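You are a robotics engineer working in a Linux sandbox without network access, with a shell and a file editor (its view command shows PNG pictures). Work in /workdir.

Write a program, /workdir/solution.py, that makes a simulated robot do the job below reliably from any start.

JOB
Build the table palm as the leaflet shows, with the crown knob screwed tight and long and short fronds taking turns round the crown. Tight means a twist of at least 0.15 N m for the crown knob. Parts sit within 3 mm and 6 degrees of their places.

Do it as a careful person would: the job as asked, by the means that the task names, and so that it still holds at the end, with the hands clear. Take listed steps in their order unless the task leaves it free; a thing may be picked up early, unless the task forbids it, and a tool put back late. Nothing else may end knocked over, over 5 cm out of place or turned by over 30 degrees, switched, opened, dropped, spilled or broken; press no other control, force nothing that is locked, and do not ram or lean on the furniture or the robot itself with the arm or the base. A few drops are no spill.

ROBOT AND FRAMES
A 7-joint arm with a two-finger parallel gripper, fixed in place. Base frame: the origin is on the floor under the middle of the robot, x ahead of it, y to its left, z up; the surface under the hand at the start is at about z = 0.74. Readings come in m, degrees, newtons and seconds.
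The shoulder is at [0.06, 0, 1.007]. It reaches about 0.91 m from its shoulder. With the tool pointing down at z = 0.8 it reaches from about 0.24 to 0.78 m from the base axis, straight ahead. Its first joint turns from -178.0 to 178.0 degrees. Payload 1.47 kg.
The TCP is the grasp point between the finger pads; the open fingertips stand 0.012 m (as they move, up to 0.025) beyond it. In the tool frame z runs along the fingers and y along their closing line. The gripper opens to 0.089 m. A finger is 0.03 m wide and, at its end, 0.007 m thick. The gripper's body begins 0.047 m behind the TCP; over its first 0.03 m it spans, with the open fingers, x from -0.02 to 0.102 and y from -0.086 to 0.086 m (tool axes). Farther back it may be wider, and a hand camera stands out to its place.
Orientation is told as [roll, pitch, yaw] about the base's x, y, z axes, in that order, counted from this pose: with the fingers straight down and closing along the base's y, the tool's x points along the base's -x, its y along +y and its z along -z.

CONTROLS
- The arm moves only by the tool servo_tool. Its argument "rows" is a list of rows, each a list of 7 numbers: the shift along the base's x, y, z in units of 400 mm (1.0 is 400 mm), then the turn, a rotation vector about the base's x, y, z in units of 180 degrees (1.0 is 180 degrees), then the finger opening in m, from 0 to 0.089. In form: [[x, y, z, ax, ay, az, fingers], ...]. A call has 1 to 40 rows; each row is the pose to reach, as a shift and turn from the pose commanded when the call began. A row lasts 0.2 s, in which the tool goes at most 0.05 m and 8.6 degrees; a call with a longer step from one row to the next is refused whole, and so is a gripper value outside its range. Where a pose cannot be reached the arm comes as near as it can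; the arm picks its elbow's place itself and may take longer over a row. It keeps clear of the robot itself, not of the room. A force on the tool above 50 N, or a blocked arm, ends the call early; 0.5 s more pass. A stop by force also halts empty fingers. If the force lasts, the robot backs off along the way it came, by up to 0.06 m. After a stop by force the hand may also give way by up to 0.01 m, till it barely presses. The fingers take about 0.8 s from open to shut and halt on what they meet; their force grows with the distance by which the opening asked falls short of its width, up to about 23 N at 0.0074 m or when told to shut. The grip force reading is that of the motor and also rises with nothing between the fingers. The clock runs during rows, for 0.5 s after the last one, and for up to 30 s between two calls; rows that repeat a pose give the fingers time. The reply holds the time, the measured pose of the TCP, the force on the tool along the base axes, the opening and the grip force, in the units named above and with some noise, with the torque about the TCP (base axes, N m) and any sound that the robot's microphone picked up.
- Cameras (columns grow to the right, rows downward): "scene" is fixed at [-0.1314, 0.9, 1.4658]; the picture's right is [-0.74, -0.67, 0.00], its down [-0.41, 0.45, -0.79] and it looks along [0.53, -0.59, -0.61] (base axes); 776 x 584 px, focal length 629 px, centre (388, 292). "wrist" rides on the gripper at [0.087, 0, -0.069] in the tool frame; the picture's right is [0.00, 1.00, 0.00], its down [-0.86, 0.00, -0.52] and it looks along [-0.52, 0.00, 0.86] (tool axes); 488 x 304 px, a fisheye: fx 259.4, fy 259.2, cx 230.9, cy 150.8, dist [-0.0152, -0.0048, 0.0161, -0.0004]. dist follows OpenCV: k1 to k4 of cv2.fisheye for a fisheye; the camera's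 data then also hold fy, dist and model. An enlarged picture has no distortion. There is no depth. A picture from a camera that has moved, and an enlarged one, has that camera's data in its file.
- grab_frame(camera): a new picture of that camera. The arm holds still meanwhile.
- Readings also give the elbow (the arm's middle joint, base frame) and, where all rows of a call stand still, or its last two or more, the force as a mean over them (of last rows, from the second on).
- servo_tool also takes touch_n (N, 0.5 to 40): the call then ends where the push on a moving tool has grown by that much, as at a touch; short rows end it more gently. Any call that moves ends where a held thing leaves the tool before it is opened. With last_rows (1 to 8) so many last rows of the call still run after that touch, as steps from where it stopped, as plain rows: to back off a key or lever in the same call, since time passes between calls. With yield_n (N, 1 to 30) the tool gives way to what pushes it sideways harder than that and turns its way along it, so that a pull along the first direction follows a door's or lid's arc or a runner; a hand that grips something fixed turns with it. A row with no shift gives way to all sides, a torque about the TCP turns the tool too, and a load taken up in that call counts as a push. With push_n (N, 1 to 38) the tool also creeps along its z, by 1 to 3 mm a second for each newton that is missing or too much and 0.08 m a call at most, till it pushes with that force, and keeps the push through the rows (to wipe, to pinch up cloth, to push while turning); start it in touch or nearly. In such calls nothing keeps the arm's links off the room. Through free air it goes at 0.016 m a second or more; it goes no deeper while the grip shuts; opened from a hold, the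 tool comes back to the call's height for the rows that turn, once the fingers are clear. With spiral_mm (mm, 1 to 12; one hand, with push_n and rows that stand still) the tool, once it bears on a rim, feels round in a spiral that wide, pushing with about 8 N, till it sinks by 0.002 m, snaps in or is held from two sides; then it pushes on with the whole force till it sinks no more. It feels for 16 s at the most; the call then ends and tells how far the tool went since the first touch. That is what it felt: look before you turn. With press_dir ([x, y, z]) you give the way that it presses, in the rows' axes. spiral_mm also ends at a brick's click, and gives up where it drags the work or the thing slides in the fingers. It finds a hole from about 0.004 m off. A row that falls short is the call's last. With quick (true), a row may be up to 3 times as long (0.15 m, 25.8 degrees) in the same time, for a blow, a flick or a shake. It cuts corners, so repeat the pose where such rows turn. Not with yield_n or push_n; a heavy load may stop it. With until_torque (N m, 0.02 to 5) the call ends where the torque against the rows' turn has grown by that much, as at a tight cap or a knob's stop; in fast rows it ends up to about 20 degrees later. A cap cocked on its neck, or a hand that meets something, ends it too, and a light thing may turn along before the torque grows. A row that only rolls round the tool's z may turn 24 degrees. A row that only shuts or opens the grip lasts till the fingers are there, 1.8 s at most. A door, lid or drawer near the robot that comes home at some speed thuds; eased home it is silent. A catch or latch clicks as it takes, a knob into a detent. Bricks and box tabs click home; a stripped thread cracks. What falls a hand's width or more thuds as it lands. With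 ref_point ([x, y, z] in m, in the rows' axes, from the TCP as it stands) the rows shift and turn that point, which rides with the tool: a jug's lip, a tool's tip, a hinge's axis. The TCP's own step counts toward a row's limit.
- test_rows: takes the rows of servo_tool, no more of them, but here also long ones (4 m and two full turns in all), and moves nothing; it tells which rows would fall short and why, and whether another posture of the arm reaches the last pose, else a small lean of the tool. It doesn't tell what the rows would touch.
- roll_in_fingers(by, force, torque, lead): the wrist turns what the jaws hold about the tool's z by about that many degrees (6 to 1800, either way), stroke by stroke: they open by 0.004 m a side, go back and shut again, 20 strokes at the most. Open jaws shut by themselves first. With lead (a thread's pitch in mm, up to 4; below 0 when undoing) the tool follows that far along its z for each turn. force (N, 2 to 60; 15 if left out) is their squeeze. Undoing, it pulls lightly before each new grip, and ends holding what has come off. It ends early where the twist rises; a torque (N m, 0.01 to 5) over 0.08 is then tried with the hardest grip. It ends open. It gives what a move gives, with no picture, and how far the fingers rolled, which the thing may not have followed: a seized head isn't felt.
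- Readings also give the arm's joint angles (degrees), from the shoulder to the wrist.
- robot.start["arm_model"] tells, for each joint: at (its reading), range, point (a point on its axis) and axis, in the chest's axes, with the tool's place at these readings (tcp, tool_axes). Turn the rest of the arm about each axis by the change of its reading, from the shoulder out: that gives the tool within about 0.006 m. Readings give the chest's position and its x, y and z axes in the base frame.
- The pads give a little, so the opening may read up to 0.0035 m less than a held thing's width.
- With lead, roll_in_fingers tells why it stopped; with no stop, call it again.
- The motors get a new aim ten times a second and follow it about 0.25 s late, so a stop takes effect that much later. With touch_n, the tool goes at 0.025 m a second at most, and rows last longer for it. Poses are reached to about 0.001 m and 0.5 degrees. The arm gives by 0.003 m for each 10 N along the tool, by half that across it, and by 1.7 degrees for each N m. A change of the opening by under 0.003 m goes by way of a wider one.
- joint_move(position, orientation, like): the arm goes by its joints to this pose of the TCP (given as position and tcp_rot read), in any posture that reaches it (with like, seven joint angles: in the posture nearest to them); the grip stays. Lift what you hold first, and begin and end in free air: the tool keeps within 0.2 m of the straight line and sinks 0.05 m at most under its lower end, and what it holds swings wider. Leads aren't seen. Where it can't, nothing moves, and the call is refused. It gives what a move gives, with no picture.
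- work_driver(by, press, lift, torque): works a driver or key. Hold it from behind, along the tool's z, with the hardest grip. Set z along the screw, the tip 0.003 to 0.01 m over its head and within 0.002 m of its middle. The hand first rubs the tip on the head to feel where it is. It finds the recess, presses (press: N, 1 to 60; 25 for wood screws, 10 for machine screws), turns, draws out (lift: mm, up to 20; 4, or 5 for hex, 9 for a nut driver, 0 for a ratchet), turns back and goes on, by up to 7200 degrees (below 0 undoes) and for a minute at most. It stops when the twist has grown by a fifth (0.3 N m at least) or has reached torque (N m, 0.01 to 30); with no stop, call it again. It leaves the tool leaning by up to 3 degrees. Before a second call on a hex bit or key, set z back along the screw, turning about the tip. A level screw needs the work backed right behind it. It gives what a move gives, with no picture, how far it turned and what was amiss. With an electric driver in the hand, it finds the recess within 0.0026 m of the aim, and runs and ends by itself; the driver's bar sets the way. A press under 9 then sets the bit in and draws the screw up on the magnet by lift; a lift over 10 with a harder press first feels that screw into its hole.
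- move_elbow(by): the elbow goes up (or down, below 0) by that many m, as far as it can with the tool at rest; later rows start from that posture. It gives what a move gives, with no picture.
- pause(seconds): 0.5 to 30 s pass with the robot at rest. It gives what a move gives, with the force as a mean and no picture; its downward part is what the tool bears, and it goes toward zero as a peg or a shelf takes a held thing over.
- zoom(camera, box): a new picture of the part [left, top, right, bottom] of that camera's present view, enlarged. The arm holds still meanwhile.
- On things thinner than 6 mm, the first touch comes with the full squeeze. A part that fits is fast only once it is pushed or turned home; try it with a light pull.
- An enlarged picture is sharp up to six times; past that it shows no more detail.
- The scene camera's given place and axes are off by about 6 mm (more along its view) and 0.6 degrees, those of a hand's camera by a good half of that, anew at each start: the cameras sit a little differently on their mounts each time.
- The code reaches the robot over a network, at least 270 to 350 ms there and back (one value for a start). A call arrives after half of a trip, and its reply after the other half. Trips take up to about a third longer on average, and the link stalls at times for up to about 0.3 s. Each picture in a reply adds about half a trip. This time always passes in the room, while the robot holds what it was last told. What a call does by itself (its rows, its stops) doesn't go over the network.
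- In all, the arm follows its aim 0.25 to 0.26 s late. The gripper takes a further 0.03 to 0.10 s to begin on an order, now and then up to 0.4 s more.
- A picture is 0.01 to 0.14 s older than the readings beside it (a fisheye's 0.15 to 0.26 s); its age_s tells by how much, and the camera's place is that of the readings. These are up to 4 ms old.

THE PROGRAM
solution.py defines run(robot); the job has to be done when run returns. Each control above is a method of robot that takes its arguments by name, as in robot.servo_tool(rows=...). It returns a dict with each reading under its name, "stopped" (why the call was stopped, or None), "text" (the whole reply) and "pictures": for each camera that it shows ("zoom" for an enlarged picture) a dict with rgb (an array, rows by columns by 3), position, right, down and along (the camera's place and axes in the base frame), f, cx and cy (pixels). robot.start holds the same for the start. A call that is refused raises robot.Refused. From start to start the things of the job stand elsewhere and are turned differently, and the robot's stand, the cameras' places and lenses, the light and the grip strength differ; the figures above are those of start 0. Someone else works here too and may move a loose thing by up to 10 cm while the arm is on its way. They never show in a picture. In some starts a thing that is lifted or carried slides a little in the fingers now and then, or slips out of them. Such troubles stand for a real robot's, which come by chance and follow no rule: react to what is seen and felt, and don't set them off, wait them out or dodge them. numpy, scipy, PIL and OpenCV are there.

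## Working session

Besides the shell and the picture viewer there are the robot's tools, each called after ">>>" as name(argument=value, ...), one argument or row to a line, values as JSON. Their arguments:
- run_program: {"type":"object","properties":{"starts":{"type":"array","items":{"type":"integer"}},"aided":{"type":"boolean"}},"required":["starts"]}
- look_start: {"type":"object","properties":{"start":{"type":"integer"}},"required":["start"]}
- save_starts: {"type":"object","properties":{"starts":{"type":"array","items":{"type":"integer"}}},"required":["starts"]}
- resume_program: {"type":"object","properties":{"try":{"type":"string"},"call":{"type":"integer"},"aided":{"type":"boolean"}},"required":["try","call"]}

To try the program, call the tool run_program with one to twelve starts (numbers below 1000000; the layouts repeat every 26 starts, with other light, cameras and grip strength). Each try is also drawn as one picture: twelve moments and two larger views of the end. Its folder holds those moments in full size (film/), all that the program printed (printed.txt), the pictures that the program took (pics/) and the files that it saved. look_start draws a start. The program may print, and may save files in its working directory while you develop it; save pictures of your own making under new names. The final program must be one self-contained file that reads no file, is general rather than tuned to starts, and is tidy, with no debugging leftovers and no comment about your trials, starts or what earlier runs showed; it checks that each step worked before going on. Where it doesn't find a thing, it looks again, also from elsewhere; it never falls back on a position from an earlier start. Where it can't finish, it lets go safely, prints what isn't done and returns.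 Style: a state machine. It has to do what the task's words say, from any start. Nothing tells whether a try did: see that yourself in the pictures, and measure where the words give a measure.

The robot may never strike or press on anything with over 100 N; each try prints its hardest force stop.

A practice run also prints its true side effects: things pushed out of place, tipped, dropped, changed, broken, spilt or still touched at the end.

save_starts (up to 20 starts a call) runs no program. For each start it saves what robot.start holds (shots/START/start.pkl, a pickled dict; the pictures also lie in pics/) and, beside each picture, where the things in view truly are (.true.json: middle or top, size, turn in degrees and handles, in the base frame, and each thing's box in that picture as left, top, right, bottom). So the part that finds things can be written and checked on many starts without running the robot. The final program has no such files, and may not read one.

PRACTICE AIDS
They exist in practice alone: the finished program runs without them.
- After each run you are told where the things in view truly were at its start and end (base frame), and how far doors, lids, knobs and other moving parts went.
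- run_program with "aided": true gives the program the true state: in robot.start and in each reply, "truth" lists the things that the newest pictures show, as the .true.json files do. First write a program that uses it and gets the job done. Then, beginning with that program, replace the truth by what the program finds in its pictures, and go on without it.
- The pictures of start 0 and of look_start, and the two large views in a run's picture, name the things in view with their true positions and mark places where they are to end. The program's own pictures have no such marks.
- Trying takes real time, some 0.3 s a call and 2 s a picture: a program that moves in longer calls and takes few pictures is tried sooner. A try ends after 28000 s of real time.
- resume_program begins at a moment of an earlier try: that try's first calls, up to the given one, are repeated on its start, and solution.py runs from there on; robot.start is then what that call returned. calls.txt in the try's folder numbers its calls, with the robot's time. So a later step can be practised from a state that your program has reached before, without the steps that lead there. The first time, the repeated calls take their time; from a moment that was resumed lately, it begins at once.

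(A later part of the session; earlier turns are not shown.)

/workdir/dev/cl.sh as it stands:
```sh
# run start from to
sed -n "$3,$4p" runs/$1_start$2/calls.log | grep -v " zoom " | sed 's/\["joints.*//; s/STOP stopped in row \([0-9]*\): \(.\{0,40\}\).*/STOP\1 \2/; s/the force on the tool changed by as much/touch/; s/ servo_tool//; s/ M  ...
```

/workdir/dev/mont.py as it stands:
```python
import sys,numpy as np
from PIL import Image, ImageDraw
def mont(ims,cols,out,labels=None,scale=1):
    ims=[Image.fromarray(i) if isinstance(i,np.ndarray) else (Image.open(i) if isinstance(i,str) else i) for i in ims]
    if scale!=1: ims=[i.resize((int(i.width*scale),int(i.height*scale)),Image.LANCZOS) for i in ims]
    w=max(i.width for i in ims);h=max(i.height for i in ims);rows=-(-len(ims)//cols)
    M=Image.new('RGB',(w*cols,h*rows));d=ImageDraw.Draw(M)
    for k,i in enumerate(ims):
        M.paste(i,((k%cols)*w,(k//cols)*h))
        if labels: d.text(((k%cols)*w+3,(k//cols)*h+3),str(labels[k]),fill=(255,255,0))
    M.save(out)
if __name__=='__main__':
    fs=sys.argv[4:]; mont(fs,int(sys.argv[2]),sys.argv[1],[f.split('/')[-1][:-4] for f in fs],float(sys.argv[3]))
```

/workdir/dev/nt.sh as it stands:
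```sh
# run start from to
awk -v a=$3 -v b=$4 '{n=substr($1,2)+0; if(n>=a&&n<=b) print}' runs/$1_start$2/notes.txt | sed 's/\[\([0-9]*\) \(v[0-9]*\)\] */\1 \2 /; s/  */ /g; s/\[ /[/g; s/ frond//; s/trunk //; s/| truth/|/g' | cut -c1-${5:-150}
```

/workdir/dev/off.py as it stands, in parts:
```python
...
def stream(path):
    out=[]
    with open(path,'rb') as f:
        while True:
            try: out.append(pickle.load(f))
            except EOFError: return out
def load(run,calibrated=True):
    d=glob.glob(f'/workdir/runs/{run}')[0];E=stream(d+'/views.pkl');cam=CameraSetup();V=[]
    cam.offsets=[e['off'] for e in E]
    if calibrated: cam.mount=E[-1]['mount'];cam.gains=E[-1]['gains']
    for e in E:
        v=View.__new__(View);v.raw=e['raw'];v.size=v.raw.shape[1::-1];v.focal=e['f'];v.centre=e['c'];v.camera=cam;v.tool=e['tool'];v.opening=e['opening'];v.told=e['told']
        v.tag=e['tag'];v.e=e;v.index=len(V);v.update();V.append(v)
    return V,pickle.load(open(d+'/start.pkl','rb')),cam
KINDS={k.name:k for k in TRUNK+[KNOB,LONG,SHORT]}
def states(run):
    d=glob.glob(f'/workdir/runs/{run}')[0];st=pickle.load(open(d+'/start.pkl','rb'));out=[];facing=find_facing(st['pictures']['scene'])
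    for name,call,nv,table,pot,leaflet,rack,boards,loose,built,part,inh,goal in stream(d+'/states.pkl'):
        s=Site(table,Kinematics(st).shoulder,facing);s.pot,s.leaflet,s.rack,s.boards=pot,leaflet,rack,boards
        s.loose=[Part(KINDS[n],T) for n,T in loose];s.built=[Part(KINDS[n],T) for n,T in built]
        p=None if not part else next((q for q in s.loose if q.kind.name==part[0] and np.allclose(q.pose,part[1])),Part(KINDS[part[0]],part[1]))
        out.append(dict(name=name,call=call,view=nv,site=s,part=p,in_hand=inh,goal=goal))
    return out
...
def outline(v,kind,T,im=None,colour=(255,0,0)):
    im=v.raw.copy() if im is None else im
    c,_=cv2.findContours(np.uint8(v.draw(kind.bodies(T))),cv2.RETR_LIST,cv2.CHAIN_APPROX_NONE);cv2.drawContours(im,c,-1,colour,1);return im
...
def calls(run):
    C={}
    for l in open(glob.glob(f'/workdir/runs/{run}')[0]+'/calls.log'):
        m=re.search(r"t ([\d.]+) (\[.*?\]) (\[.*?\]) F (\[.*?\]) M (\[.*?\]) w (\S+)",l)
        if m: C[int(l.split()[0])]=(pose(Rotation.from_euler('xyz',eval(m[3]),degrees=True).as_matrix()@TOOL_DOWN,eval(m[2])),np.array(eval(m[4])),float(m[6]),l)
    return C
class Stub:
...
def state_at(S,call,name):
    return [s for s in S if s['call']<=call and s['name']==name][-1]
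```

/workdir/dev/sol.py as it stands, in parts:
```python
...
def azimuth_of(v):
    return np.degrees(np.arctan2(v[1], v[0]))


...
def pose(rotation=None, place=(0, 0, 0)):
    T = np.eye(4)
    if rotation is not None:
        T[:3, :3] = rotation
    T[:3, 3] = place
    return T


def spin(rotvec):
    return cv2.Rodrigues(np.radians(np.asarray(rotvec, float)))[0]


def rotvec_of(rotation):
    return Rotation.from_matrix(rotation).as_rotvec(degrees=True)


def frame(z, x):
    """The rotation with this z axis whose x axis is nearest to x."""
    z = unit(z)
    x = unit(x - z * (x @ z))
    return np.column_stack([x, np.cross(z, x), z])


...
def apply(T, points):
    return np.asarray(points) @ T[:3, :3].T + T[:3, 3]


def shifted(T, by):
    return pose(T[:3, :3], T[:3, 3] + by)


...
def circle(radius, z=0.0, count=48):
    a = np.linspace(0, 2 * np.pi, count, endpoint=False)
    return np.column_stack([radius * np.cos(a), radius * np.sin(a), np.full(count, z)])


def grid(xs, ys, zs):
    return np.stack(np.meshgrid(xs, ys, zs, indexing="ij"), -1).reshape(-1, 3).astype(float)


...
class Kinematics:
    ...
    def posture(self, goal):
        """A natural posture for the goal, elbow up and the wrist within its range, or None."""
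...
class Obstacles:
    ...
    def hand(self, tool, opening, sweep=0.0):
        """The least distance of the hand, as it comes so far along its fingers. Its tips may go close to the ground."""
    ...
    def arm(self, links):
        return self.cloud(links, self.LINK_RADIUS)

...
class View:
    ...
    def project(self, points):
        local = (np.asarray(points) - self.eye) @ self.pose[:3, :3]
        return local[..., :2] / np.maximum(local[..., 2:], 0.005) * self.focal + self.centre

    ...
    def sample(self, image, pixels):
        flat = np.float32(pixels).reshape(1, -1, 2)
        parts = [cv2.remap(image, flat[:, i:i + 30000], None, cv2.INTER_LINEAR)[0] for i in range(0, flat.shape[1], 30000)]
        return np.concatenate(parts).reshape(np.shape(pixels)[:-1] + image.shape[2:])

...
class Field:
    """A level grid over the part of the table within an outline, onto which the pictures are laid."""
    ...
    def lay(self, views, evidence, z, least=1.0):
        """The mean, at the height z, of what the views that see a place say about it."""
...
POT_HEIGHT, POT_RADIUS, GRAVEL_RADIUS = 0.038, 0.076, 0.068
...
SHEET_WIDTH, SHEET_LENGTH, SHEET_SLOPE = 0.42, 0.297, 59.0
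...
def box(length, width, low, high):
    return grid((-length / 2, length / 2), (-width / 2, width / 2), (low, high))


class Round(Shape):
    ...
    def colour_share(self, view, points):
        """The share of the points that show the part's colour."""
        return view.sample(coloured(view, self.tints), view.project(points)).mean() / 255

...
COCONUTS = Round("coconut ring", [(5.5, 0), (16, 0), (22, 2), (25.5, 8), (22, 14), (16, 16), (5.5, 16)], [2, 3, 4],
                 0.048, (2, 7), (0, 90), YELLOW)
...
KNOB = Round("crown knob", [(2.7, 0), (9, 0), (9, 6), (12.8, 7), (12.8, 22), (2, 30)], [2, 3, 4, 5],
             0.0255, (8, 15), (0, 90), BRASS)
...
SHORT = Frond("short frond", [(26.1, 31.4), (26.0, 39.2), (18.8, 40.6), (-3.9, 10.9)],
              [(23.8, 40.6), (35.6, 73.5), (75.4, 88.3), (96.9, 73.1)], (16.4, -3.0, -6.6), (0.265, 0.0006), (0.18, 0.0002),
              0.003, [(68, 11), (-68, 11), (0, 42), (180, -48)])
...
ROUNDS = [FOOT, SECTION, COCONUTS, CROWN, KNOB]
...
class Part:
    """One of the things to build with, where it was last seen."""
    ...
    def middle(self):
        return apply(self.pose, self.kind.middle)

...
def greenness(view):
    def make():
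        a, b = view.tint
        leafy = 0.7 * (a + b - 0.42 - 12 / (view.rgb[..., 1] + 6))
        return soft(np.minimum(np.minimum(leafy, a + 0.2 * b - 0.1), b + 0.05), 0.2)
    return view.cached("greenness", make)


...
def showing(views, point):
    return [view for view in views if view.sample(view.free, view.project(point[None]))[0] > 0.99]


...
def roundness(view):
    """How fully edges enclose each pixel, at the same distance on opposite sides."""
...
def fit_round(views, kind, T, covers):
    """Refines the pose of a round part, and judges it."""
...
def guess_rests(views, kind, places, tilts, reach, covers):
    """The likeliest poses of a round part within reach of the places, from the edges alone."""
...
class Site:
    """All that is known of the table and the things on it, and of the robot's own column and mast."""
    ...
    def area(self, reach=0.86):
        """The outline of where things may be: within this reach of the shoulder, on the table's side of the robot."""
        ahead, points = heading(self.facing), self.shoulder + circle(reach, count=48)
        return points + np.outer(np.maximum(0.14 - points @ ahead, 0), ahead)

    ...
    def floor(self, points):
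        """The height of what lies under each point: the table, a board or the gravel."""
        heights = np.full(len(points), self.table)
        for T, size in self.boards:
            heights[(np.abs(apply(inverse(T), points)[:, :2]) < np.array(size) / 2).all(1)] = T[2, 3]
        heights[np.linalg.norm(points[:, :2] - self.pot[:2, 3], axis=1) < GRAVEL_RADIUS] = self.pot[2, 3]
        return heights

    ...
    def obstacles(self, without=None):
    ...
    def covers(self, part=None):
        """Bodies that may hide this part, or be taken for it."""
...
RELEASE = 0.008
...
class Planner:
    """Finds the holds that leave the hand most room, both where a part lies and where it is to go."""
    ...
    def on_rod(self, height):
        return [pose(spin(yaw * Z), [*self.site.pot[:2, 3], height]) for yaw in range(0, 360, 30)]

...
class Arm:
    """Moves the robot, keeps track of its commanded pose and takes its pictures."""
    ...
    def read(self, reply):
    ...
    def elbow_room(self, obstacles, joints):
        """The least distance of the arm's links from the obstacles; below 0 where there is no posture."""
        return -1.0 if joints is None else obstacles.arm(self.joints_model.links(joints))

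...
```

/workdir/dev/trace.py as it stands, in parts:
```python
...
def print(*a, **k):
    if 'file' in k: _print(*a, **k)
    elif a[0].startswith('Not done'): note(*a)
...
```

```bash
cd /workdir && export OMP_NUM_THREADS=1 && cat > /tmp/k24.py <<'EOF'
import sys;sys.path.insert(0,'/workdir/dev')
from off import *
run='027_start24'
st=pickle.load(open(f'/workdir/runs/{run}/start.pkl','rb'));S=states(run)
s=[x for x in S if x['name']=='pick' and x['part'].kind is KNOB][0]
site=s['site'];arm=Arm(Stub(st));m=arm.joints_model
print(site.pot[:3,3],m.shoulder,np.linalg.norm((site.pot[:3,3]-m.shoulder)[:2]),site.leaflet[:3,3],azimuth_of(site.leaflet[:3,0]))
P=Planner(arm,site,s['part'])
straight=[p for p in P.picks if p[2].grasp[2,2]<-0.999];print(len(straight),straight[0][0])
h=straight[0][2]
for g in P.on_rod(site.pot[2,3]+Site.ROD_LENGTH):
    e=g@h.plain;out=[]
    for dz in (-0.014,0,0.025,0.05):
        q=m.posture(shifted(e,dz*Z));out.append(None if q is None else (round(q[3]),round(arm.elbow_room(P.obstacles,q),3)))
    print(round(azimuth_of(g[:3,0])),e[:3,3],round(P.obstacles.hand(e,h.width+RELEASE,0.055),3),out)
print(m.low,m.high)
for r in np.arange(0.6,0.75,0.01):
    zs=[z for z in np.arange(0.75,1.1,0.005) if m.posture(pose(frame(-Z,X),m.shoulder*[1,1,0]+[r,0,z])) is not None]
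    print(round(r,2),zs and (round(min(zs),3),round(max(zs),3)))
EOF
python /tmp/k24.py; grep "plan thread" runs/027_start24/notes.txt | cut -c1-150
```

```text
[ 0.5875 -0.3984  0.7778] [ 0.06   -0.      1.0071] 0.6610774370335168 [ 0.865  -0.22    0.7398] -38.0
24 0.6820394736842132
0 [ 0.5875 -0.3984  0.9942] 0.016 [(54, np.float64(0.305)), (51, np.float64(0.319)), (42, np.float64(0.344)), None]
30 [ 0.5875 -0.3984  0.9942] 0.016 [(54, np.float64(0.305)), (51, np.float64(0.319)), (42, np.float64(0.344)), None]
60 [ 0.5875 -0.3984  0.9942] 0.016 [(54, np.float64(0.305)), (51, np.float64(0.319)), (42, np.float64(0.344)), None]
90 [ 0.5875 -0.3984  0.9942] 0.016 [(54, np.float64(0.305)), (51, np.float64(0.319)), (42, np.float64(0.344)), None]
120 [ 0.5875 -0.3984  0.9942] 0.016 [(54, np.float64(0.305)), (51, np.float64(0.319)), (42, np.float64(0.344)), None]
150 [ 0.5875 -0.3984  0.9942] 0.016 [(53, np.float64(0.305)), (50, np.float64(0.319)), (41, np.float64(0.344)), None]
180 [ 0.5875 -0.3984  0.9942] 0.016 [(54, np.float64(0.305)), (51, np.float64(0.319)), (42, np.float64(0.344)), None]
-150 [ 0.5875 -0.3984  0.9942] 0.016 [(54, np.float64(0.305)), (51, np.float64(0.319)), (42, np.float64(0.344)), None]
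-120 [ 0.5875 -0.3984  0.9942] 0.016 [(54, np.float64(0.305)), (51, np.float64(0.319)), (42, np.float64(0.344)), None]
-90 [ 0.5875 -0.3984  0.9942] 0.016 [(54, np.float64(0.305)), (51, np.float64(0.319)), (42, np.float64(0.344)), None]
-60 [ 0.5875 -0.3984  0.9942] 0.016 [(54, np.float64(0.305)), (51, np.float64(0.319)), (42, np.float64(0.344)), None]
-30 [ 0.5875 -0.3984  0.9942] 0.016 [(54, np.float64(0.305)), (51, np.float64(0.319)), (42, np.float64(0.344)), None]
[-171. -112. -171.    1. -171.  -91. -171.] [171. 114. 171. 177. 171. 174. 171.]
0.6 (np.float64(0.75), np.float64(1.1))
0.61 (np.float64(0.75), np.float64(1.1))
0.62 (np.float64(0.75), np.float64(1.1))
0.63 (np.float64(0.75), np.float64(1.095))
0.64 (np.float64(0.75), np.float64(1.08))
0.65 (np.float64(0.75), np.float64(1.06))
0.66 (np.float64(0.75), np.float64(1.04))
0.67 (np.float64(0.75), np.float64(1.02))
0.68 (np.float64(0.75), np.float64(0.995))
0.69 (np.float64(0.75), np.float64(0.97))
0.7 (np.float64(0.75), np.float64(0.935))
0.71 (np.float64(0.75), np.float64(0.895))
0.72 (np.float64(0.75), np.float64(0.84))
0.73 []
0.74 []
0.75 []
[84 v20]    plan thread cost 2.8 tilt 10/10 tip [4. 0. 5.] x [1.  0.  0.2] goal [ 587.4 -399.   961.8] yaw0 tilt0.0
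[149 v34]    plan thread cost 3.7 tilt 10/10 tip [1. 4. 5.] x [0.3 1.  0.2] goal [ 587.2 -399.   961.8] yaw-75 tilt0.0
[187 v40]    plan thread cost 3.1 tilt 10/10 tip [ 6.  0. 12.] x [1.  0.  0.2] goal [ 587.4 -399.2  961.8] yaw0 tilt0.0
[220 v46]    plan thread cost 2.9 tilt 10/10 tip [ 6.  0. 12.] x [1.  0.  0.2] goal [ 587.3 -398.9  961.8] yaw0 tilt0.0
[252 v52]    plan thread cost 3.1 tilt 10/10 tip [ 5.  3. 12.] x [0.9 0.5 0.2] goal [ 587.2 -399.   961.8] yaw-30 tilt0.0
[285 v58]    plan thread cost 5.3 tilt 20/20 tip [12.  0. 14.] x [0.9 0.  0.3] goal [ 587.3 -398.7  961.8] yaw0 tilt0.0
[317 v64]    plan thread cost 8.6 tilt 40/40 tip [ 7.  0. 12.] x [0.8 0.  0.6] goal [ 587.3 -399.   961.8] yaw0 tilt0.0
[355 v70]    plan thread cost 4.3 tilt 20/20 tip [-10.   0.  10.] x [ 0.9  0.  -0.3] goal [ 587.4 -399.1  961.8] yaw-150 tilt0.0
```

```bash
cd /workdir && export OMP_NUM_THREADS=1 && cat > /tmp/pots.py <<'EOF'
import sys;sys.path.insert(0,'/workdir/dev')
from off import *
import os
seen={}
for d in sorted(glob.glob('/workdir/runs/0[12]*_start*')):
    if not os.path.exists(d+'/states.pkl'): continue
    n=int(d.split('start')[-1])
    try: S=stream(d+'/states.pkl')
    except Exception as e: continue
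    P=[s[4] for s in S if s[4] is not None]
    if len(P)<3: continue
    r=[np.hypot(p[0,3]-0.06,p[1,3]) for p in P]
    seen.setdefault(n%26,[]).append((n,round(r[1],2),round(r[-1],2)))
for k in sorted(seen): print(k,' '.join(f'{n}:{a}' + (f'>{b}' if abs(a-b)>0.015 else '') for n,a,b in seen[k]))
EOF
python /tmp/pots.py | cut -c1-200
```

```text
0 0:0.54 26:0.54 52:0.54 78:0.54 104:0.54 130:0.54
1 1:0.59 1:0.59 27:0.6 53:0.59>0.55 79:0.6 131:0.59
2 2:0.52 28:0.52 54:0.52 80:0.52 106:0.52 132:0.52
3 3:0.61 3:0.61 29:0.61 55:0.61 81:0.61 107:0.61 133:0.61
4 4:0.46 4:0.46 4:0.46 30:0.46 56:0.46 82:0.46>0.55 108:0.46
5 31:0.41 83:0.41 109:0.41 135:0.41
6 6:0.49 6:0.49 32:0.49 58:0.49 84:0.49 110:0.49
7 33:0.28 111:0.28 137:0.28
8 8:0.51 8:0.51>0.59 34:0.51 86:0.51 138:0.51
9 9:0.63 9:0.63 35:0.63 61:0.63 87:0.63 113:0.63 139:0.63
10 10:0.45 10:0.45 36:0.45 62:0.45 88:0.45 114:0.45 140:0.45
11 11:0.41 37:0.41 89:0.41 115:0.41 141:0.41
13 13:0.44
14 14:0.5 40:0.5>0.56
15 15:0.46
16 16:0.44
17 17:0.53 43:0.53 69:0.53
18 18:0.66>0.58
19 19:0.41
20 20:0.44
21 21:0.4 47:0.4
22 22:0.46 48:0.46
23 23:0.54>0.61
24 24:0.66
25 25:0.31
```

```bash
cd /workdir && export OMP_NUM_THREADS=1 && grep " map " runs/027_start40/notes.txt | cut -c1-260 | sed "s/'//g" | head -5; cat > /tmp/c40.py <<'EOF'
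import sys;sys.path.insert(0,'/workdir/dev')
from off import *
run='027_start40'
V,st,cam=load(run);S=states(run)
print(cam.gains,cam.mount[:3,3]*1000,rotvec_of(cam.mount[:3,:3]))
s=[x for x in S if x['name']=='map_table'][0];site=[x for x in S if x['name']=='choose'][0]['site']
print(site.table)
views=[v for v in V[:s['view']] if v.tag=='survey'][-11:]
p=np.array([0.213,0.302,0.75]);ims=[]
for v in showing(views,p)+[v for v in V[72:74]]:
    c=v.project(p).astype(int);r=int(0.05*v.focal/np.linalg.norm(v.eye-p))
    im=cv2.copyMakeBorder(v.raw,r,r,r,r,0)[c[1]:c[1]+2*r,c[0]:c[0]+2*r]
    if im.size: ims.append(cv2.resize(im,(240,240)))
    print(v.index,v.tag,[round(k.colour_share(v,p+0.008*Z+circle(0.009,count=16)),2) for k in ROUNDS],v.sample(roundness(v),v.project(p[None]+0.008*Z)),[np.median(v.sample(t,v.project(p+0.006*Z+circle(0.012)))).round(2) for t in v.tint])
mont(ims,6,'/tmp/o.png')
for vs in (sorted(showing(views,p),key=lambda v:np.linalg.norm(v.eye-p))[:3],V[72:74]):
  for kind in (COCONUTS,KNOB):
    for T in guess_rests(vs,kind,[np.r_[p[:2],site.table]],kind.tilts,0.012,[]):
        f,g=fit_round(vs,kind,T,[]);print(kind.name,f.middle,round(f.tilt),round(f.quality,2),round(g))
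EOF
python /tmp/c40.py
```

```text
[157 v37]    map [(cocori, 0.94), (crowcr, 1.0), (crowkn, 0.88), (longfr, 0.91), (longfr, 0.93), (longfr, 0.94), (longfr, 0.94), (shorfr, 0.9), (shorfr, 0.92), (shorfr, 0.92), (shorfr, 0.93), (trunfo, 1.0), (trunse, 0.95), (trunse, 
[448 v85]    map [(cocori, 0.95), (crowcr, 1.0), (crowkn, 0.89), (longfr, 0.92), (longfr, 0.92), (longfr, 0.93), (longfr, 0.93), (shorfr, 0.91), (shorfr, 0.92), (shorfr, 0.93), (shorfr, 0.93)] cpu 23
[507 v98]    map [(cocori, 0.94), (crowcr, 1.0), (crowkn, 0.9), (longfr, 0.92), (longfr, 0.92), (longfr, 0.93), (longfr, 0.93), (shorfr, 0.9), (shorfr, 0.91), (shorfr, 0.92), (shorfr, 0.93)] cpu 27
[568 v110]    map [(cocori, 0.94), (crowcr, 1.0), (crowkn, 0.88), (longfr, 0.91), (longfr, 0.92), (longfr, 0.93), (longfr, 0.94), (shorfr, 0.9), (shorfr, 0.92), (shorfr, 0.92), (shorfr, 0.93)] cpu 22
[636 v125]    map [(cocori, 0.93), (crowcr, 1.0), (crowkn, 0.89), (longfr, 0.92), (longfr, 0.92), (longfr, 0.93), (longfr, 0.93), (shorfr, 0.91), (shorfr, 0.92), (shorfr, 0.92), (shorfr, 0.93)] cpu 27
[1.0066 1.     0.9959] [ 3.6748  2.0976 -2.4723] [ 0.2467 -0.2266  0.0791]
0.7400961960249286
20 survey [np.float64(0.13), np.float64(0.13), np.float64(1.0), np.float64(0.0), np.float64(1.0)] [1.] [np.float32(-0.2), np.float32(0.69)]
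21 survey [np.float64(1.0), np.float64(1.0), np.float64(1.0), np.float64(0.0), np.float64(0.98)] [1.] [np.float32(-0.18), np.float32(0.56)]
22 survey [np.float64(0.21), np.float64(0.21), np.float64(1.0), np.float64(0.0), np.float64(1.0)] [1.] [np.float32(-0.2), np.float32(0.69)]
72 inspect [np.float64(0.04), np.float64(0.04), np.float64(1.0), np.float64(0.0), np.float64(1.0)] [0.9783] [np.float32(-0.2), np.float32(0.68)]
73 inspect [np.float64(0.52), np.float64(0.52), np.float64(1.0), np.float64(0.0), np.float64(1.0)] [0.9674] [np.float32(-0.19), np.float32(0.65)]
coconut ring [0.213  0.303  0.7493] 0 0.95 76
coconut ring [0.2153 0.3045 0.7637] 89 0.64 28
crown knob [0.2139 0.3021 0.7597] 4 0.49 -17
crown knob [0.2141 0.3024 0.7564] 90 0.49 -17
crown knob [0.2137 0.3002 0.758 ] 87 0.53 -11
crown knob [0.2141 0.3022 0.7547] 91 0.49 -16
crown knob [0.2157 0.3023 0.7548] 90 0.51 -14
crown knob [0.2162 0.3031 0.7572] 94 0.5 -15
crown knob [0.2144 0.3031 0.7569] 91 0.49 -17
coconut ring [0.2129 0.3027 0.7477] 0 0.95 74
coconut ring [0.2187 0.3075 0.7649] 93 0.52 10
crown knob [0.2139 0.3051 0.7621] 7 0.71 17
crown knob [0.2155 0.3049 0.76  ] 95 0.72 18
crown knob [0.2148 0.3059 0.7612] 87 0.72 17
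crown knob [0.2127 0.3063 0.7606] 98 0.71 17
crown knob [0.2137 0.3055 0.7613] 89 0.72 18
crown knob [0.2144 0.305  0.7621] 95 0.72 18
crown knob [0.2148 0.3042 0.7607] 91 0.71 17
```

View /tmp/o.png

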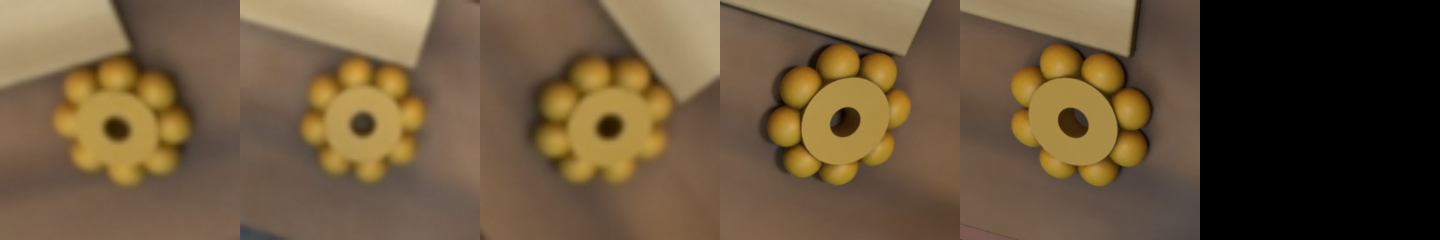

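```bash
cd /workdir && export OMP_NUM_THREADS=1 && bash dev/nt.sh 027 40 380 394; cat > /tmp/c40b.py <<'EOF'
import sys;sys.path.insert(0,'/workdir/dev')
from off import *
run='027_start40'
V,st,cam=load(run);S=states(run)
for s in [x for x in S if x['name']=='inspect' and x['call']>380][:3]:
    site,p=s['site'],s['part'];vs=V[s['view']:s['view']+2];print(s['call'],p.kind.name,p.middle,sorted(set(site.floor(p.middle + circle(0.015, count=8)))))
    print([(T[:3,3],round(azimuth_of(T[:3,0])),z) for T,z in site.boards])
    kind=COCONUTS;places=[np.r_[p.middle[:2],f] for f in sorted(set(site.floor(p.middle + circle(0.015, count=8))))]
    for T in guess_rests(vs,kind,places,[*kind.tilts,*filter(kind.leans,range(15,180,15))],0.012,site.covers(p)):
        f,g=fit_round(vs,kind,T,site.covers(p));print(kind.name,round(Part(kind,T).tilt),f.middle,round(f.tilt),round(f.quality,2),round(g))
s=[x for x in S if x['name']=='map_table'][0];site=[x for x in S if x['name']=='choose'][0]['site']
views=[v for v in V[:s['view']] if v.tag=='survey'][-11:]
f=Field(site.area(),0.0015)
im=np.dstack([f.lay(views,lambda v:np.float32(v.raw[...,c]),site.table+0.008,1e-3) for c in range(3)]).clip(0,255).astype(np.uint8).copy()
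for T,z in site.boards: cv2.polylines(im,[np.int32((apply(T,box(*z,0,0))[[0,2,6,4],:2]-f.low)/f.step)],True,(255,0,0),1)
cv2.imwrite('/tmp/o.png',im[::-1,:,::-1])
EOF
python /tmp/c40b.py
```

```text
385 v72 refit q0.95 moved 0.0 [212.7 302.7 739.6] yaw0 tilt0.0
385 v72 >> choose coconut ring t 625.5
385 v72 >> inspect coconut ring t 625.5
393 v74 refit None
393 v74 !! inspect Lost the crown knob is not where it was
393 v74 >> recover crown knob t 638.6
393 v74 >> survey crown knob t 638.6
394 v74 no travel [-0.0695 0.3562 1.1227] 0.003
385 coconut ring [0.2127 0.3027 0.7476] [np.float64(0.7480961960249286)]
[(array([0.1644, 0.4499, 0.7481]), -42, (0.3, 0.26)), (array([0.59  , 0.1443, 0.7481]), -46, (0.18, 0.3))]
coconut ring 0 [0.2168 0.3028 0.7553] 2 0.69 35
coconut ring 15 [0.2143 0.3053 0.7567] 14 0.66 32
coconut ring 165 [0.2144 0.3052 0.7568] 166 0.64 30
448 coconut ring [0.2129 0.3038 0.7518] [np.float64(0.7480961960249286)]
[(array([0.1643, 0.4499, 0.7481]), -42, (0.3, 0.26)), (array([0.5109, 0.7188, 0.7481]), -43, (0.18, 0.3))]
coconut ring 0 [0.2116 0.3058 0.7537] 2 0.72 42
coconut ring 15 [0.2092 0.3107 0.762 ] 14 0.62 27
coconut ring 165 [0.2113 0.3116 0.7595] 164 0.56 17
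507 coconut ring [0.2129 0.3032 0.7494] [np.float64(0.7480961960249286)]
[(array([0.1642, 0.45  , 0.7481]), -42, (0.3, 0.26)), (array([0.5901, 0.1443, 0.7481]), -46, (0.18, 0.3))]
coconut ring 0 [0.2116 0.3053 0.753 ] 2 0.74 44
coconut ring 165 [0.2131 0.3099 0.7607] 166 0.5 7
coconut ring 15 [0.2137 0.3041 0.7566] 16 0.66 31
```

View /tmp/o.png

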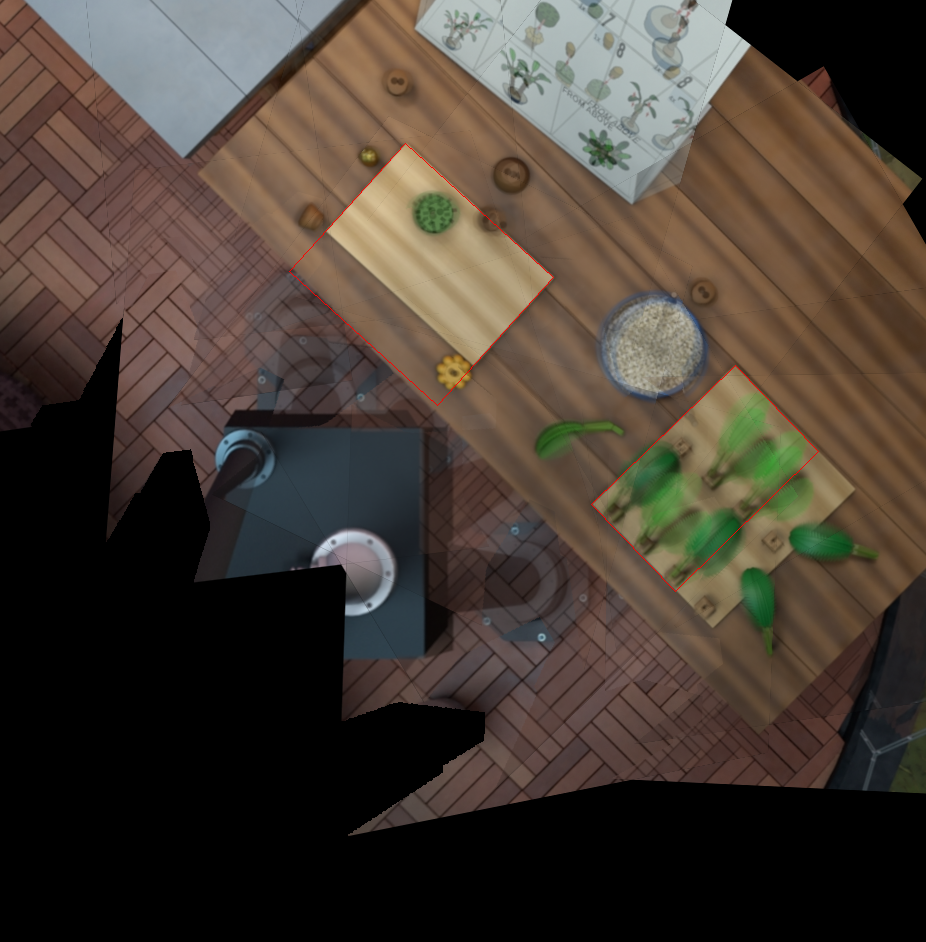

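```bash
cd /workdir && bash dev/nt.sh 027 23 690 720 170; bash dev/cl.sh 027 23 708 719 230; echo; bash dev/nt.sh 027 48 530 566 170;  bash dev/cl.sh 027 48 555 566 230; grep " map " runs/027_start48/notes.txt | sed "s/'//g" | cut -c1-200 | sed -n 3,5p
```

```text
692 v130 crownfit (array([0.1, -0.1, 0. ]), np.float64(-0.2), '', 'my yaw', np.float64(-11.9))
692 v130 planted q0.97 [-0.7 -0.7 -0.1] [-1.5 0.6 -0.3] 
692 v130 planted q0.97 [-0.8 -0.7 -0.1] [-1.5 0.6 -0.2] 
692 v130 >> choose short t 1248.5
692 v130 >> inspect short t 1248.5
701 v132 refit q0.94 moved 1.3 [199.1 292.5 747.9] yaw33 tilt69.3
701 v132 >> inspect_holder short t 1264.7
708 v134 holder [0.6 -0.3 0. ]
708 v134 >> pick short t 1274.7
708 v134 plan park cost 25.7 tilt 36/58 tip [11. 4. 19.] x [-0.4 0.6 -0.6] goal [512.5 81.6 766.2] yaw-135 tilt0.0
712 v135 refit q0.93 moved 0.2 [199.3 292.4 748. ] yaw33 tilt69.1
715 v135 width 0.0126
715 v135 >> lift short t 1293.4
717 v135 !! lift Lost the part has slipped out of the fingers
717 v135 >> recover short t 1296.3
717 v135 >> survey short t 1296.3
718 v135 no travel [-0.0634 0.3582 1.1227] 0.006
709 pick {25} t 1285.2 [0.2649,0.2952,0.8198] [-25.2,27.4,-32.9] F [0.0,0.2,-0.1] w 0.0282 0.0 J [23,18,22,123,13,72,-115]  
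710 pick joint_move {'position': [0.2649,0.2952,0.8198],'orientation': [-25.200000000000003,27.400000000000002,-32.900000000000006],'like': [43.70605667676367,16.859817828125472,0.39882739943546264,122.96636263791308,18.7689655067
711 pick {1} t 1287.7 [0.2647,0.295,0.82] [-25.2,27.4,-33.0] F [0.07,0.11,-0.1] w 0.0282 0.1 J [42,17,2,123,18,73,-120]  
713 pick {1} t 1289.3 [0.2572,0.2941,0.8077] [-25.6,27.2,-33.2] F [-0.1,0.5,0.0] w 0.0282 0.1 J [42,18,3,124,18,71,-119]  
714 pick {8,t4} t 1291.8 [0.2342,0.2885,0.7754] [-25.6,27.2,-33.2] F [-1.3,-0.8,0.6] w 0.0282 0.0 J [43,19,4,129,20,65,-120]  
715 pick {2} t 1293.4 [0.2343,0.2883,0.7754] [-25.6,27.2,-33.2] F [0.1,-0.12,-0.14] w 0.0126 28.3 J [43,19,4,129,20,65,-120]  
716 lift {1} t 1294.5 [0.2342,0.2882,0.779] [-25.6,27.2,-33.2] F [-0.2,0.5,0.3] w 0.0126 27.6 J [43,18,4,130,20,65,-120]  
717 lift {5} t 1296.3 [0.2341,0.2884,0.8037] [-25.6,27.2,-33.2] F [-0.2,-0.2,0.2] w 0.0 22.6 J [42,15,4,129,20,69,-119]  
718 survey {2} t 1298.3 [0.2341,0.2884,0.8036] [-25.6,27.2,-33.2] F [-0.18,0.01,-0.02] w 0.0887 0.0 J [42,15,4,129,20,69,-119]  
719 survey {15} t 1302.5 [0.0735,0.3567,1.0962] [-3.8,3.2,-67.8] F [-0.5,0.4,-0.3] w 0.0887 0.1 J [46,-29,28,119,18,87,-42]  

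531 v90 press 3 part at [320.7 -87.6 767.2] off [0.2 -0.8 8.1] F [-0.6 -0.7 -0.1]
532 v90 press 5 part at [320.6 -87.7 767.2] off [-0.1 -0.1 7. ] F [1.2 -0.7 2.1]
535 v90 >> inspect short t 1000.4
544 v92 refit q0.96 moved 1.1 [319.7 -86.2 766.7] yaw180 tilt3.4
544 v92 >> choose short t 1019.7
544 v92 >> inspect short t 1019.7
552 v94 refit q0.91 moved 0.6 [701.8 49.1 748.5] yaw162 tilt69.2
552 v94 >> pick short t 1032.5
552 v94 plan set_down cost 18.4 tilt 24/24 tip [12. -2. 21.] x [0.6 0. 0.8] goal [384.6 449.2 756.8] yaw19 tilt69.2
556 v95 refit q0.90 moved 0.3 [701.9 49. 748.2] yaw162 tilt69.1
561 v95 width 0.013
561 v95 >> lift short t 1048.3
564 v95 >> set_down short t 1052.7
565 v95 !! set_down Lost the part has slipped out of the fingers
565 v95 >> recover short t 1055.0
565 v95 >> survey short t 1055.0
555 pick {1} t 1040.0 [0.6704,0.0495,0.8257] [22.6,9.7,-68.7] F [-0.32,-0.11,-0.02] w 0.0284 0.1 J [-7,28,9,111,28,26,-132]  
557 pick {1} t 1041.6 [0.6779,0.0539,0.8117] [22.0,9.9,-68.3] F [-0.5,-0.4,0.3] w 0.0284 0.1 J [-6,31,9,108,27,26,-132]  
558 pick {9,t4} t 1044.3 [0.6881,0.0635,0.7728] [22.5,10.1,-68.8] F [0.1,-0.2,0.9] w 0.0284 0.0 J [-6,37,11,106,28,21,-132]  
559 pick {2} t 1045.5 [0.688,0.0652,0.7736] [22.0,9.9,-68.3] F [0.0,-0.7,-0.3] w 0.0284 0.1 J [-6,37,10,105,27,22,-132]  
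560 pick {2} t 1046.7 [0.689,0.0659,0.7736] [22.0,9.9,-68.3] F [0.1,0.1,0.5] w 0.0284 0.1 J [-5,37,10,105,27,22,-132]  
561 pick {2} t 1048.3 [0.6889,0.0659,0.7736] [22.0,9.9,-68.3] F [-0.15,-0.05,-0.03] w 0.013 27.5 J [-5,37,10,105,27,22,-132]  
562 lift {1} t 1049.7 [0.6883,0.0652,0.7774] [22.0,9.9,-68.3] F [0.2,1.0,0.1] w 0.013 27.6 J [-5,37,10,105,27,23,-132]  
563 lift {5} t 1051.5 [0.6882,0.0652,0.8018] [22.0,9.9,-68.3] F [-0.5,-0.6,-1.8] w 0.013 27.8 J [-5,34,10,106,26,25,-130]  
564 lift {1} t 1052.7 [0.6876,0.0653,0.8286] [22.0,9.9,-68.3] F [-0.4,-1.2,0.3] w 0.013 27.9 J [-5,31,9,106,25,28,-128]  
565 set_down {33} t 1055.0 [0.6881,0.0742,1.0362] [22.0,10.3,-68.8] F [-0.2,2.8,0.3] w 0.0001 20.8 J [-4,17,7,91,17,55,-115] STOP7 the held thing left the tool; the comman
566 survey {2} t 1057.0 [0.6889,0.0691,1.0356] [22.0,10.2,-69.2] F [-0.14,0.09,-0.11] w 0.0887 0.1 J [-5,17,7,91,17,55,-115]  
[619 v106]    map [(longfr, 0.91), (longfr, 0.92), (longfr, 0.93), (longfr, 0.93), (shorfr, 0.92), (shorfr, 0.93), (shorfr, 0.93), (shorfr, 0.94)] cpu 10
[1164 v179]    map [(shorfr, 0.94)] cpu 5
[1242 v197]    map [(shorfr, 0.93)] cpu 8
```

```bash
cd /workdir && grep -n "class Field" -A62 src/c_fit.py
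```

```text
5:class Field:
6-    """A level grid over the part of the table within an outline, onto which the pictures are laid."""
7-
8-    def __init__(self, outline, step):
9-        self.low, self.step = outline[:, :2].min(0), step
10-        cells = np.int32((outline[:, :2] - self.low) / step + 0.5)
11-        self.size = cells.max(0) + 1
12-        self.inside = cv2.fillConvexPoly(np.zeros(self.size[::-1], np.float32), cv2.convexHull(cells), 1)
13-
14-    def lay(self, views, evidence, z, least=1.0):
15-        """The mean, at the height z, of what the views that see a place say about it."""
16-        total, weight = np.zeros((2, *self.size[::-1]), np.float32)
17-        for view in views:
18-            seen = view.plan(view.free, (*self.low, z), self.step, self.size)
19-            total += seen * view.plan(evidence(view), (*self.low, z), self.step, self.size)
20-            weight += seen
21-        return total / np.maximum(weight, least)
22-
23-    def gather(self, layers, points):
24-        """For every place the sum of the layers, each read at its point's offset from there."""
25-        total = np.zeros(self.size[::-1], np.float32)
26-        (w, h), offsets = self.size, np.round(np.asarray(points)[:, :2] / self.step).astype(int)
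27-        for layer, (i, j) in zip(layers, offsets):
28-            if abs(i) < w and abs(j) < h:
29-                total[max(0, -j):h - max(0, j), max(0, -i):w - max(0, i)] += \
30-                    layer[max(0, j):h + min(0, j), max(0, i):w + min(0, i)]
31-        return total * self.inside
32-
33-    def search(self, layers, points, yaws):
34-        """The mean score of a pattern of points at every place, and the yaw that gives it."""
35-        best = np.full(self.size[::-1], -np.inf, np.float32)
36-        turned = np.zeros(self.size[::-1], np.float32)
37-        for yaw in yaws:
38-            score = self.gather(layers, points @ spin(yaw * Z).T)
39-            turned[score > best] = yaw
40-            np.maximum(best, score, out=best)
41-        return best / len(points), turned
42-
43-    def peaks(self, score, turned, z, apart, least):
44-        """The local best scores with their poses, the best first."""
45-        size = 2 * int(apart / self.step) + 1
46-        rows, columns = np.nonzero((score >= cv2.dilate(score, np.ones((size, size), np.uint8))) & (score > least))
47-        found = []
48-        for j, i in sorted(zip(rows, columns), key=lambda cell: -score[cell]):
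49-            T = pose(spin((0 if turned is None else turned[j, i]) * Z), [*(self.low + self.step * np.array([i, j])), z])
50-            if all(gap(T, other)[0] > apart for _, other in found):
51-                found.append((float(score[j, i]), T))
52-        return found
53-
54-
55-SLIDE = np.eye(6)[[0, 1]]
56-SHIFT = np.eye(6)[[0, 1, 2]]
57-FLAT = np.eye(6)[[0, 1, 5]]
58-ANYHOW = np.eye(6)
59-
60-
61-def nudged(T, change, about):
62-    """The pose after a shift (mm) and a turn (degrees) about a point of the thing, both in base axes."""
63-    turn, pivot = spin(change[3:]), apply(T, about)
64-    return pose(turn @ T[:3, :3], pivot + turn @ (T[:3, 3] - pivot) + change[:3] / 1000)
65-
66-
67-def loop(points):
```

```bash
cd /workdir && export OMP_NUM_THREADS=1 && cat > /tmp/sl.py <<'EOF'
import sys;sys.path.insert(0,'/workdir/dev')
from off import *
import os,collections
cnt=collections.Counter();lost=collections.Counter()
for d in sorted(glob.glob('/workdir/runs/0[12]*_start*')):
    run=os.path.basename(d)
    if not os.path.exists(d+'/states.pkl') or int(run[:3])<17: continue
    N=open(d+'/notes.txt').read().split('\n');S=stream(d+'/states.pkl');C=None
    for l in N:
        if '>> pick' in l: kind=' '.join(l.split()[4:-2])
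        if '  width ' in l:
            w=float(l.split()[-1]);key=kind+(' edge' if 'frond' in kind and w>0.0105 else '');cnt[key]+=1;wn=int(l[1:].split()[0])
        if '!!' in l and 'slipped' in l:
            lost[key]+=1;n=int(l[1:].split()[0]);C=C or calls(run);T=C[n][0]
            before=[s for s in S if s[1]<=n][-1];after=[s for s in S if s[1]>n and s[0] in('choose','measure_crown')]
            new=[apply(P,KINDS[k].middle) for k,P in after[0][8] if k==kind and all(np.linalg.norm(P[:3,3]-Q[:3,3])>0.012 for _,Q in before[8])] if after else []
            m=apply(T@before[11],KINDS[kind].middle)
            print(run,n,l.split()[3],key,'rise',round(T[2,3]-C[wn][0][2,3],2),'at',m[:2].round(2),'went',[(round(float(np.linalg.norm((p-m)[:2])),2)) for p in new])
print({k:(lost[k],cnt[k]) for k in cnt})
EOF
python /tmp/sl.py
```

```text
017_start27 207 thread trunk section rise 0.27 at [0.63 0.16] went []
017_start28 448 screw crown knob rise 0.25 at [0.56 0.07] went [0.09]
017_start28 1075 park short frond edge rise 0.23 at [ 0.45 -0.2 ] went [0.2]
017_start29 711 plant short frond rise 0.31 at [0.55 0.26] went []
017_start30 280 thread crown rise 0.24 at [0.52 0.17] went []
017_start32 906 turn_over long frond rise 0.17 at [0.46 0.47] went [0.14]
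017_start37 502 screw crown knob rise 0.26 at [0.39 0.32] went [0.14]
017_start37 604 screw crown knob rise 0.27 at [0.26 0.35] went [0.01]
019_start80 94 thread trunk foot rise 0.06 at [0.49 0.27] went [0.16, 0.45]
020_start106 340 screw crown knob rise 0.24 at [0.46 0.2 ] went [0.29]
020_start106 420 screw crown knob rise 0.06 at [0.46 0.25] went [0.03]
020_start106 1085 park short frond edge rise 0.07 at [ 0.4  -0.18] went [0.03]
020_start110 199 thread trunk section rise 0.06 at [0.36 0.57] went [0.09]
020_start111 236 thread trunk section rise 0.05 at [0.45 0.49] went [0.1]
020_start111 372 thread coconut ring rise 0.05 at [0.22 0.48] went [0.02]
020_start113 280 thread coconut ring rise 0.05 at [0.5  0.33] went [0.06]
020_start113 975 park short frond edge rise 0.3 at [ 0.43 -0.12] went [0.12]
020_start113 1048 turn_over short frond rise 0.42 at [ 0.55 -0.06] went [0.22]
025_start132 695 plant short frond rise 0.3 at [ 0.5  -0.21] went [0.27]
026_start20 244 thread trunk section rise 0.05 at [0.34 0.6 ] went [0.05]
027_start23 717 lift short frond edge rise 0.03 at [0.26 0.3 ] went []
027_start24 95 lift trunk foot rise 0.03 at [ 0.69 -0.05] went [0.0]
027_start48 383 lift crown knob rise 0.03 at [0.61 0.22] went [0.0]
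027_start48 565 set_down short frond edge rise 0.26 at [0.66 0.1 ] went [0.26]
{'trunk foot': (2, 68), 'trunk section': (4, 223), 'coconut ring': (2, 54), 'crown': (1, 51), 'crown knob': (6, 70), 'long frond': (1, 183), 'long frond edge': (0, 3), 'short frond': (3, 171), 'short frond edge': (5, 63)}
```

```bash
cd /workdir && export OMP_NUM_THREADS=1 && bash dev/nt.sh 027 25 515 575 150 | grep -v "refit\|>> inspect"; grep -h " ease " runs/02[67]*/notes.txt | head -6; cat > /tmp/v25.py <<'EOF'
import sys;sys.path.insert(0,'/workdir/dev')
from off import *
run='027_start25'
V,st,cam=load(run);S=states(run);ims=[]
for k in (82,83):
    v=V[k];s=state_at(S,v.e['n'],'park');T=v.tool@s['in_hand'];ims+= [outline(v,SHORT,T),np.uint8(255*np.dstack([greenness(v),greenness(v),v.free*0.4]))]
mont(ims,4,'/tmp/o.png',scale=0.5)
EOF
python /tmp/v25.py
```

```text
515 v81 holder [-0.3 -0.7 0. ]
515 v81 >> pick short t 980.6
515 v81 plan park cost 7.3 tilt 4/0 tip [2. 0. 6.] x [1. 0. 0.] goal [283.7 -192.3 766.1] yaw-175 tilt0.0
526 v82 width 0.0079
526 v82 >> lift short t 999.8
529 v82 weight 0.08
530 v82 >> park short t 1006.2
534 v83 !! park Trouble the short does not sit in the fingers as it should
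534 v83 >> recover short t 1017.0
534 v83 >> park short t 1017.0
539 v84 !! park Trouble the short does not sit in the fingers as it should
539 v84 >> recover short t 1030.4
539 v84 >> set_down short t 1030.4
546 v84 press 2 part at [322. 393. 764.1] off [0.8 -0.3 11.7] F [-0.3 -0.5 0.5]
558 v86 >> choose short t 1066.1
571 v88 >> pick long t 1086.0
571 v88 plan plant cost 9.3 tilt 4/0 tip [16. 0. 9.] x [1. 0. 0.] goal [331.5 143.8 950.1] yaw135 tilt0.0
[746 v108]    ease 0.008 0.008 4.8 [-0.12 -0.02 -0.03]
[794 v125]    ease 0.0081 0.0081 5.5 [ 0.38  0.88 -0.01]
[793 v152]    ease 0.0081 0.0081 6.8 [ 0.03 -0.04 -0.33]
[714 v103]    ease 0.008 0.008 4.6 [-0.17 -0.02 -0.05]
[1162 v154]    ease 0.0078 0.0078 6.9 [-2.58  0.78 -1.66]
[636 v101]    ease 0.0082 0.0082 5.1 [-0.08  0.    0.07]
```

View /tmp/o.png

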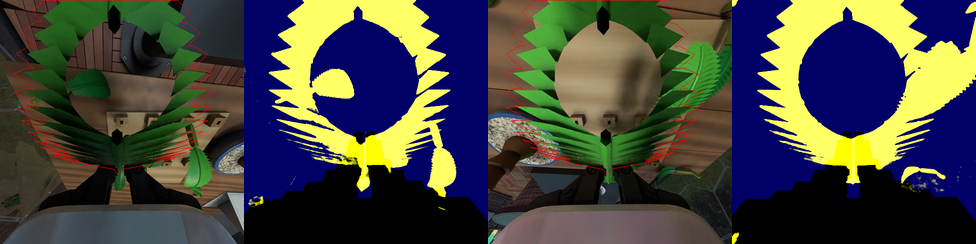

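```bash
cd /workdir && export OMP_NUM_THREADS=1 && cat > /tmp/v25b.py <<'EOF'
import sys;sys.path.insert(0,'/workdir/dev')
from off import *
import os
run='027_start25'
V,st,cam=load(run);S=states(run);ims=[]
v=V[83];s=state_at(S,v.e['n'],'park');T=v.tool@s['in_hand'];P=apply(T,SHORT.blade_cloud)
d=np.linalg.norm(P-v.eye,axis=1);g=v.sample(greenness(v),v.project(P))
print([(a,round(float(g[(d>a/1000)&(d<a/1000+.002)].mean()),2)) for a in range(int(d.min()*1000),60,2)])
ims=[];lab=[]
for k in (0,1,3,5,7,9,13,16,17,18,20,24):
    d=[d for d in sorted(glob.glob('/workdir/runs/0[12]*_start*')) if int(d.split('start')[-1])%26==k and os.path.exists(d+'/states.pkl')][-1]
    run=os.path.basename(d);st=pickle.load(open(d+'/start.pkl','rb'));site=[x for x in states(run) if x['name']=='choose'][0]['site']
    p=st['pictures']['scene'];im=p['rgb'].copy()
    marks=np.vstack([apply(T, box(*size, 0, 0)) for T, size in site.boards] + [apply(site.pot, circle(POT_RADIUS)),apply(site.leaflet, box(0, SHEET_WIDTH, 0, 0))])
    R=spin(site.facing*Z);L=marks@R;B=grid(*[(L[:,i].min(),L[:,i].max()) for i in (0,1)],[0.74])[[0,1,3,2]]@R.T
    r=(B-p['position'])@np.array([p['right'],p['down'],p['along']]).T
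    cv2.polylines(im,[np.int32(r[:,:2]/r[:,2:]*p['f']+[p['cx'],p['cy']])],True,(255,0,0),2);ims.append(im);lab.append(str(k))
mont(ims,4,'/tmp/o.png',lab,0.45)
EOF
python /tmp/v25b.py
```

```text
[(13, 0.0), (15, 0.0), (17, 0.92), (19, 0.9), (21, 0.72), (23, 0.55), (25, 0.58), (27, 0.77), (29, 0.31), (31, 0.54), (33, 0.0), (35, 0.46), (37, 0.3), (39, 0.31), (41, 0.34), (43, 0.38), (45, 0.21), (47, 0.32), (49, 0.5), (51, 0.75), (53, 0.76), (55, 1.0), (57, 1.0), (59, 1.0)]
```

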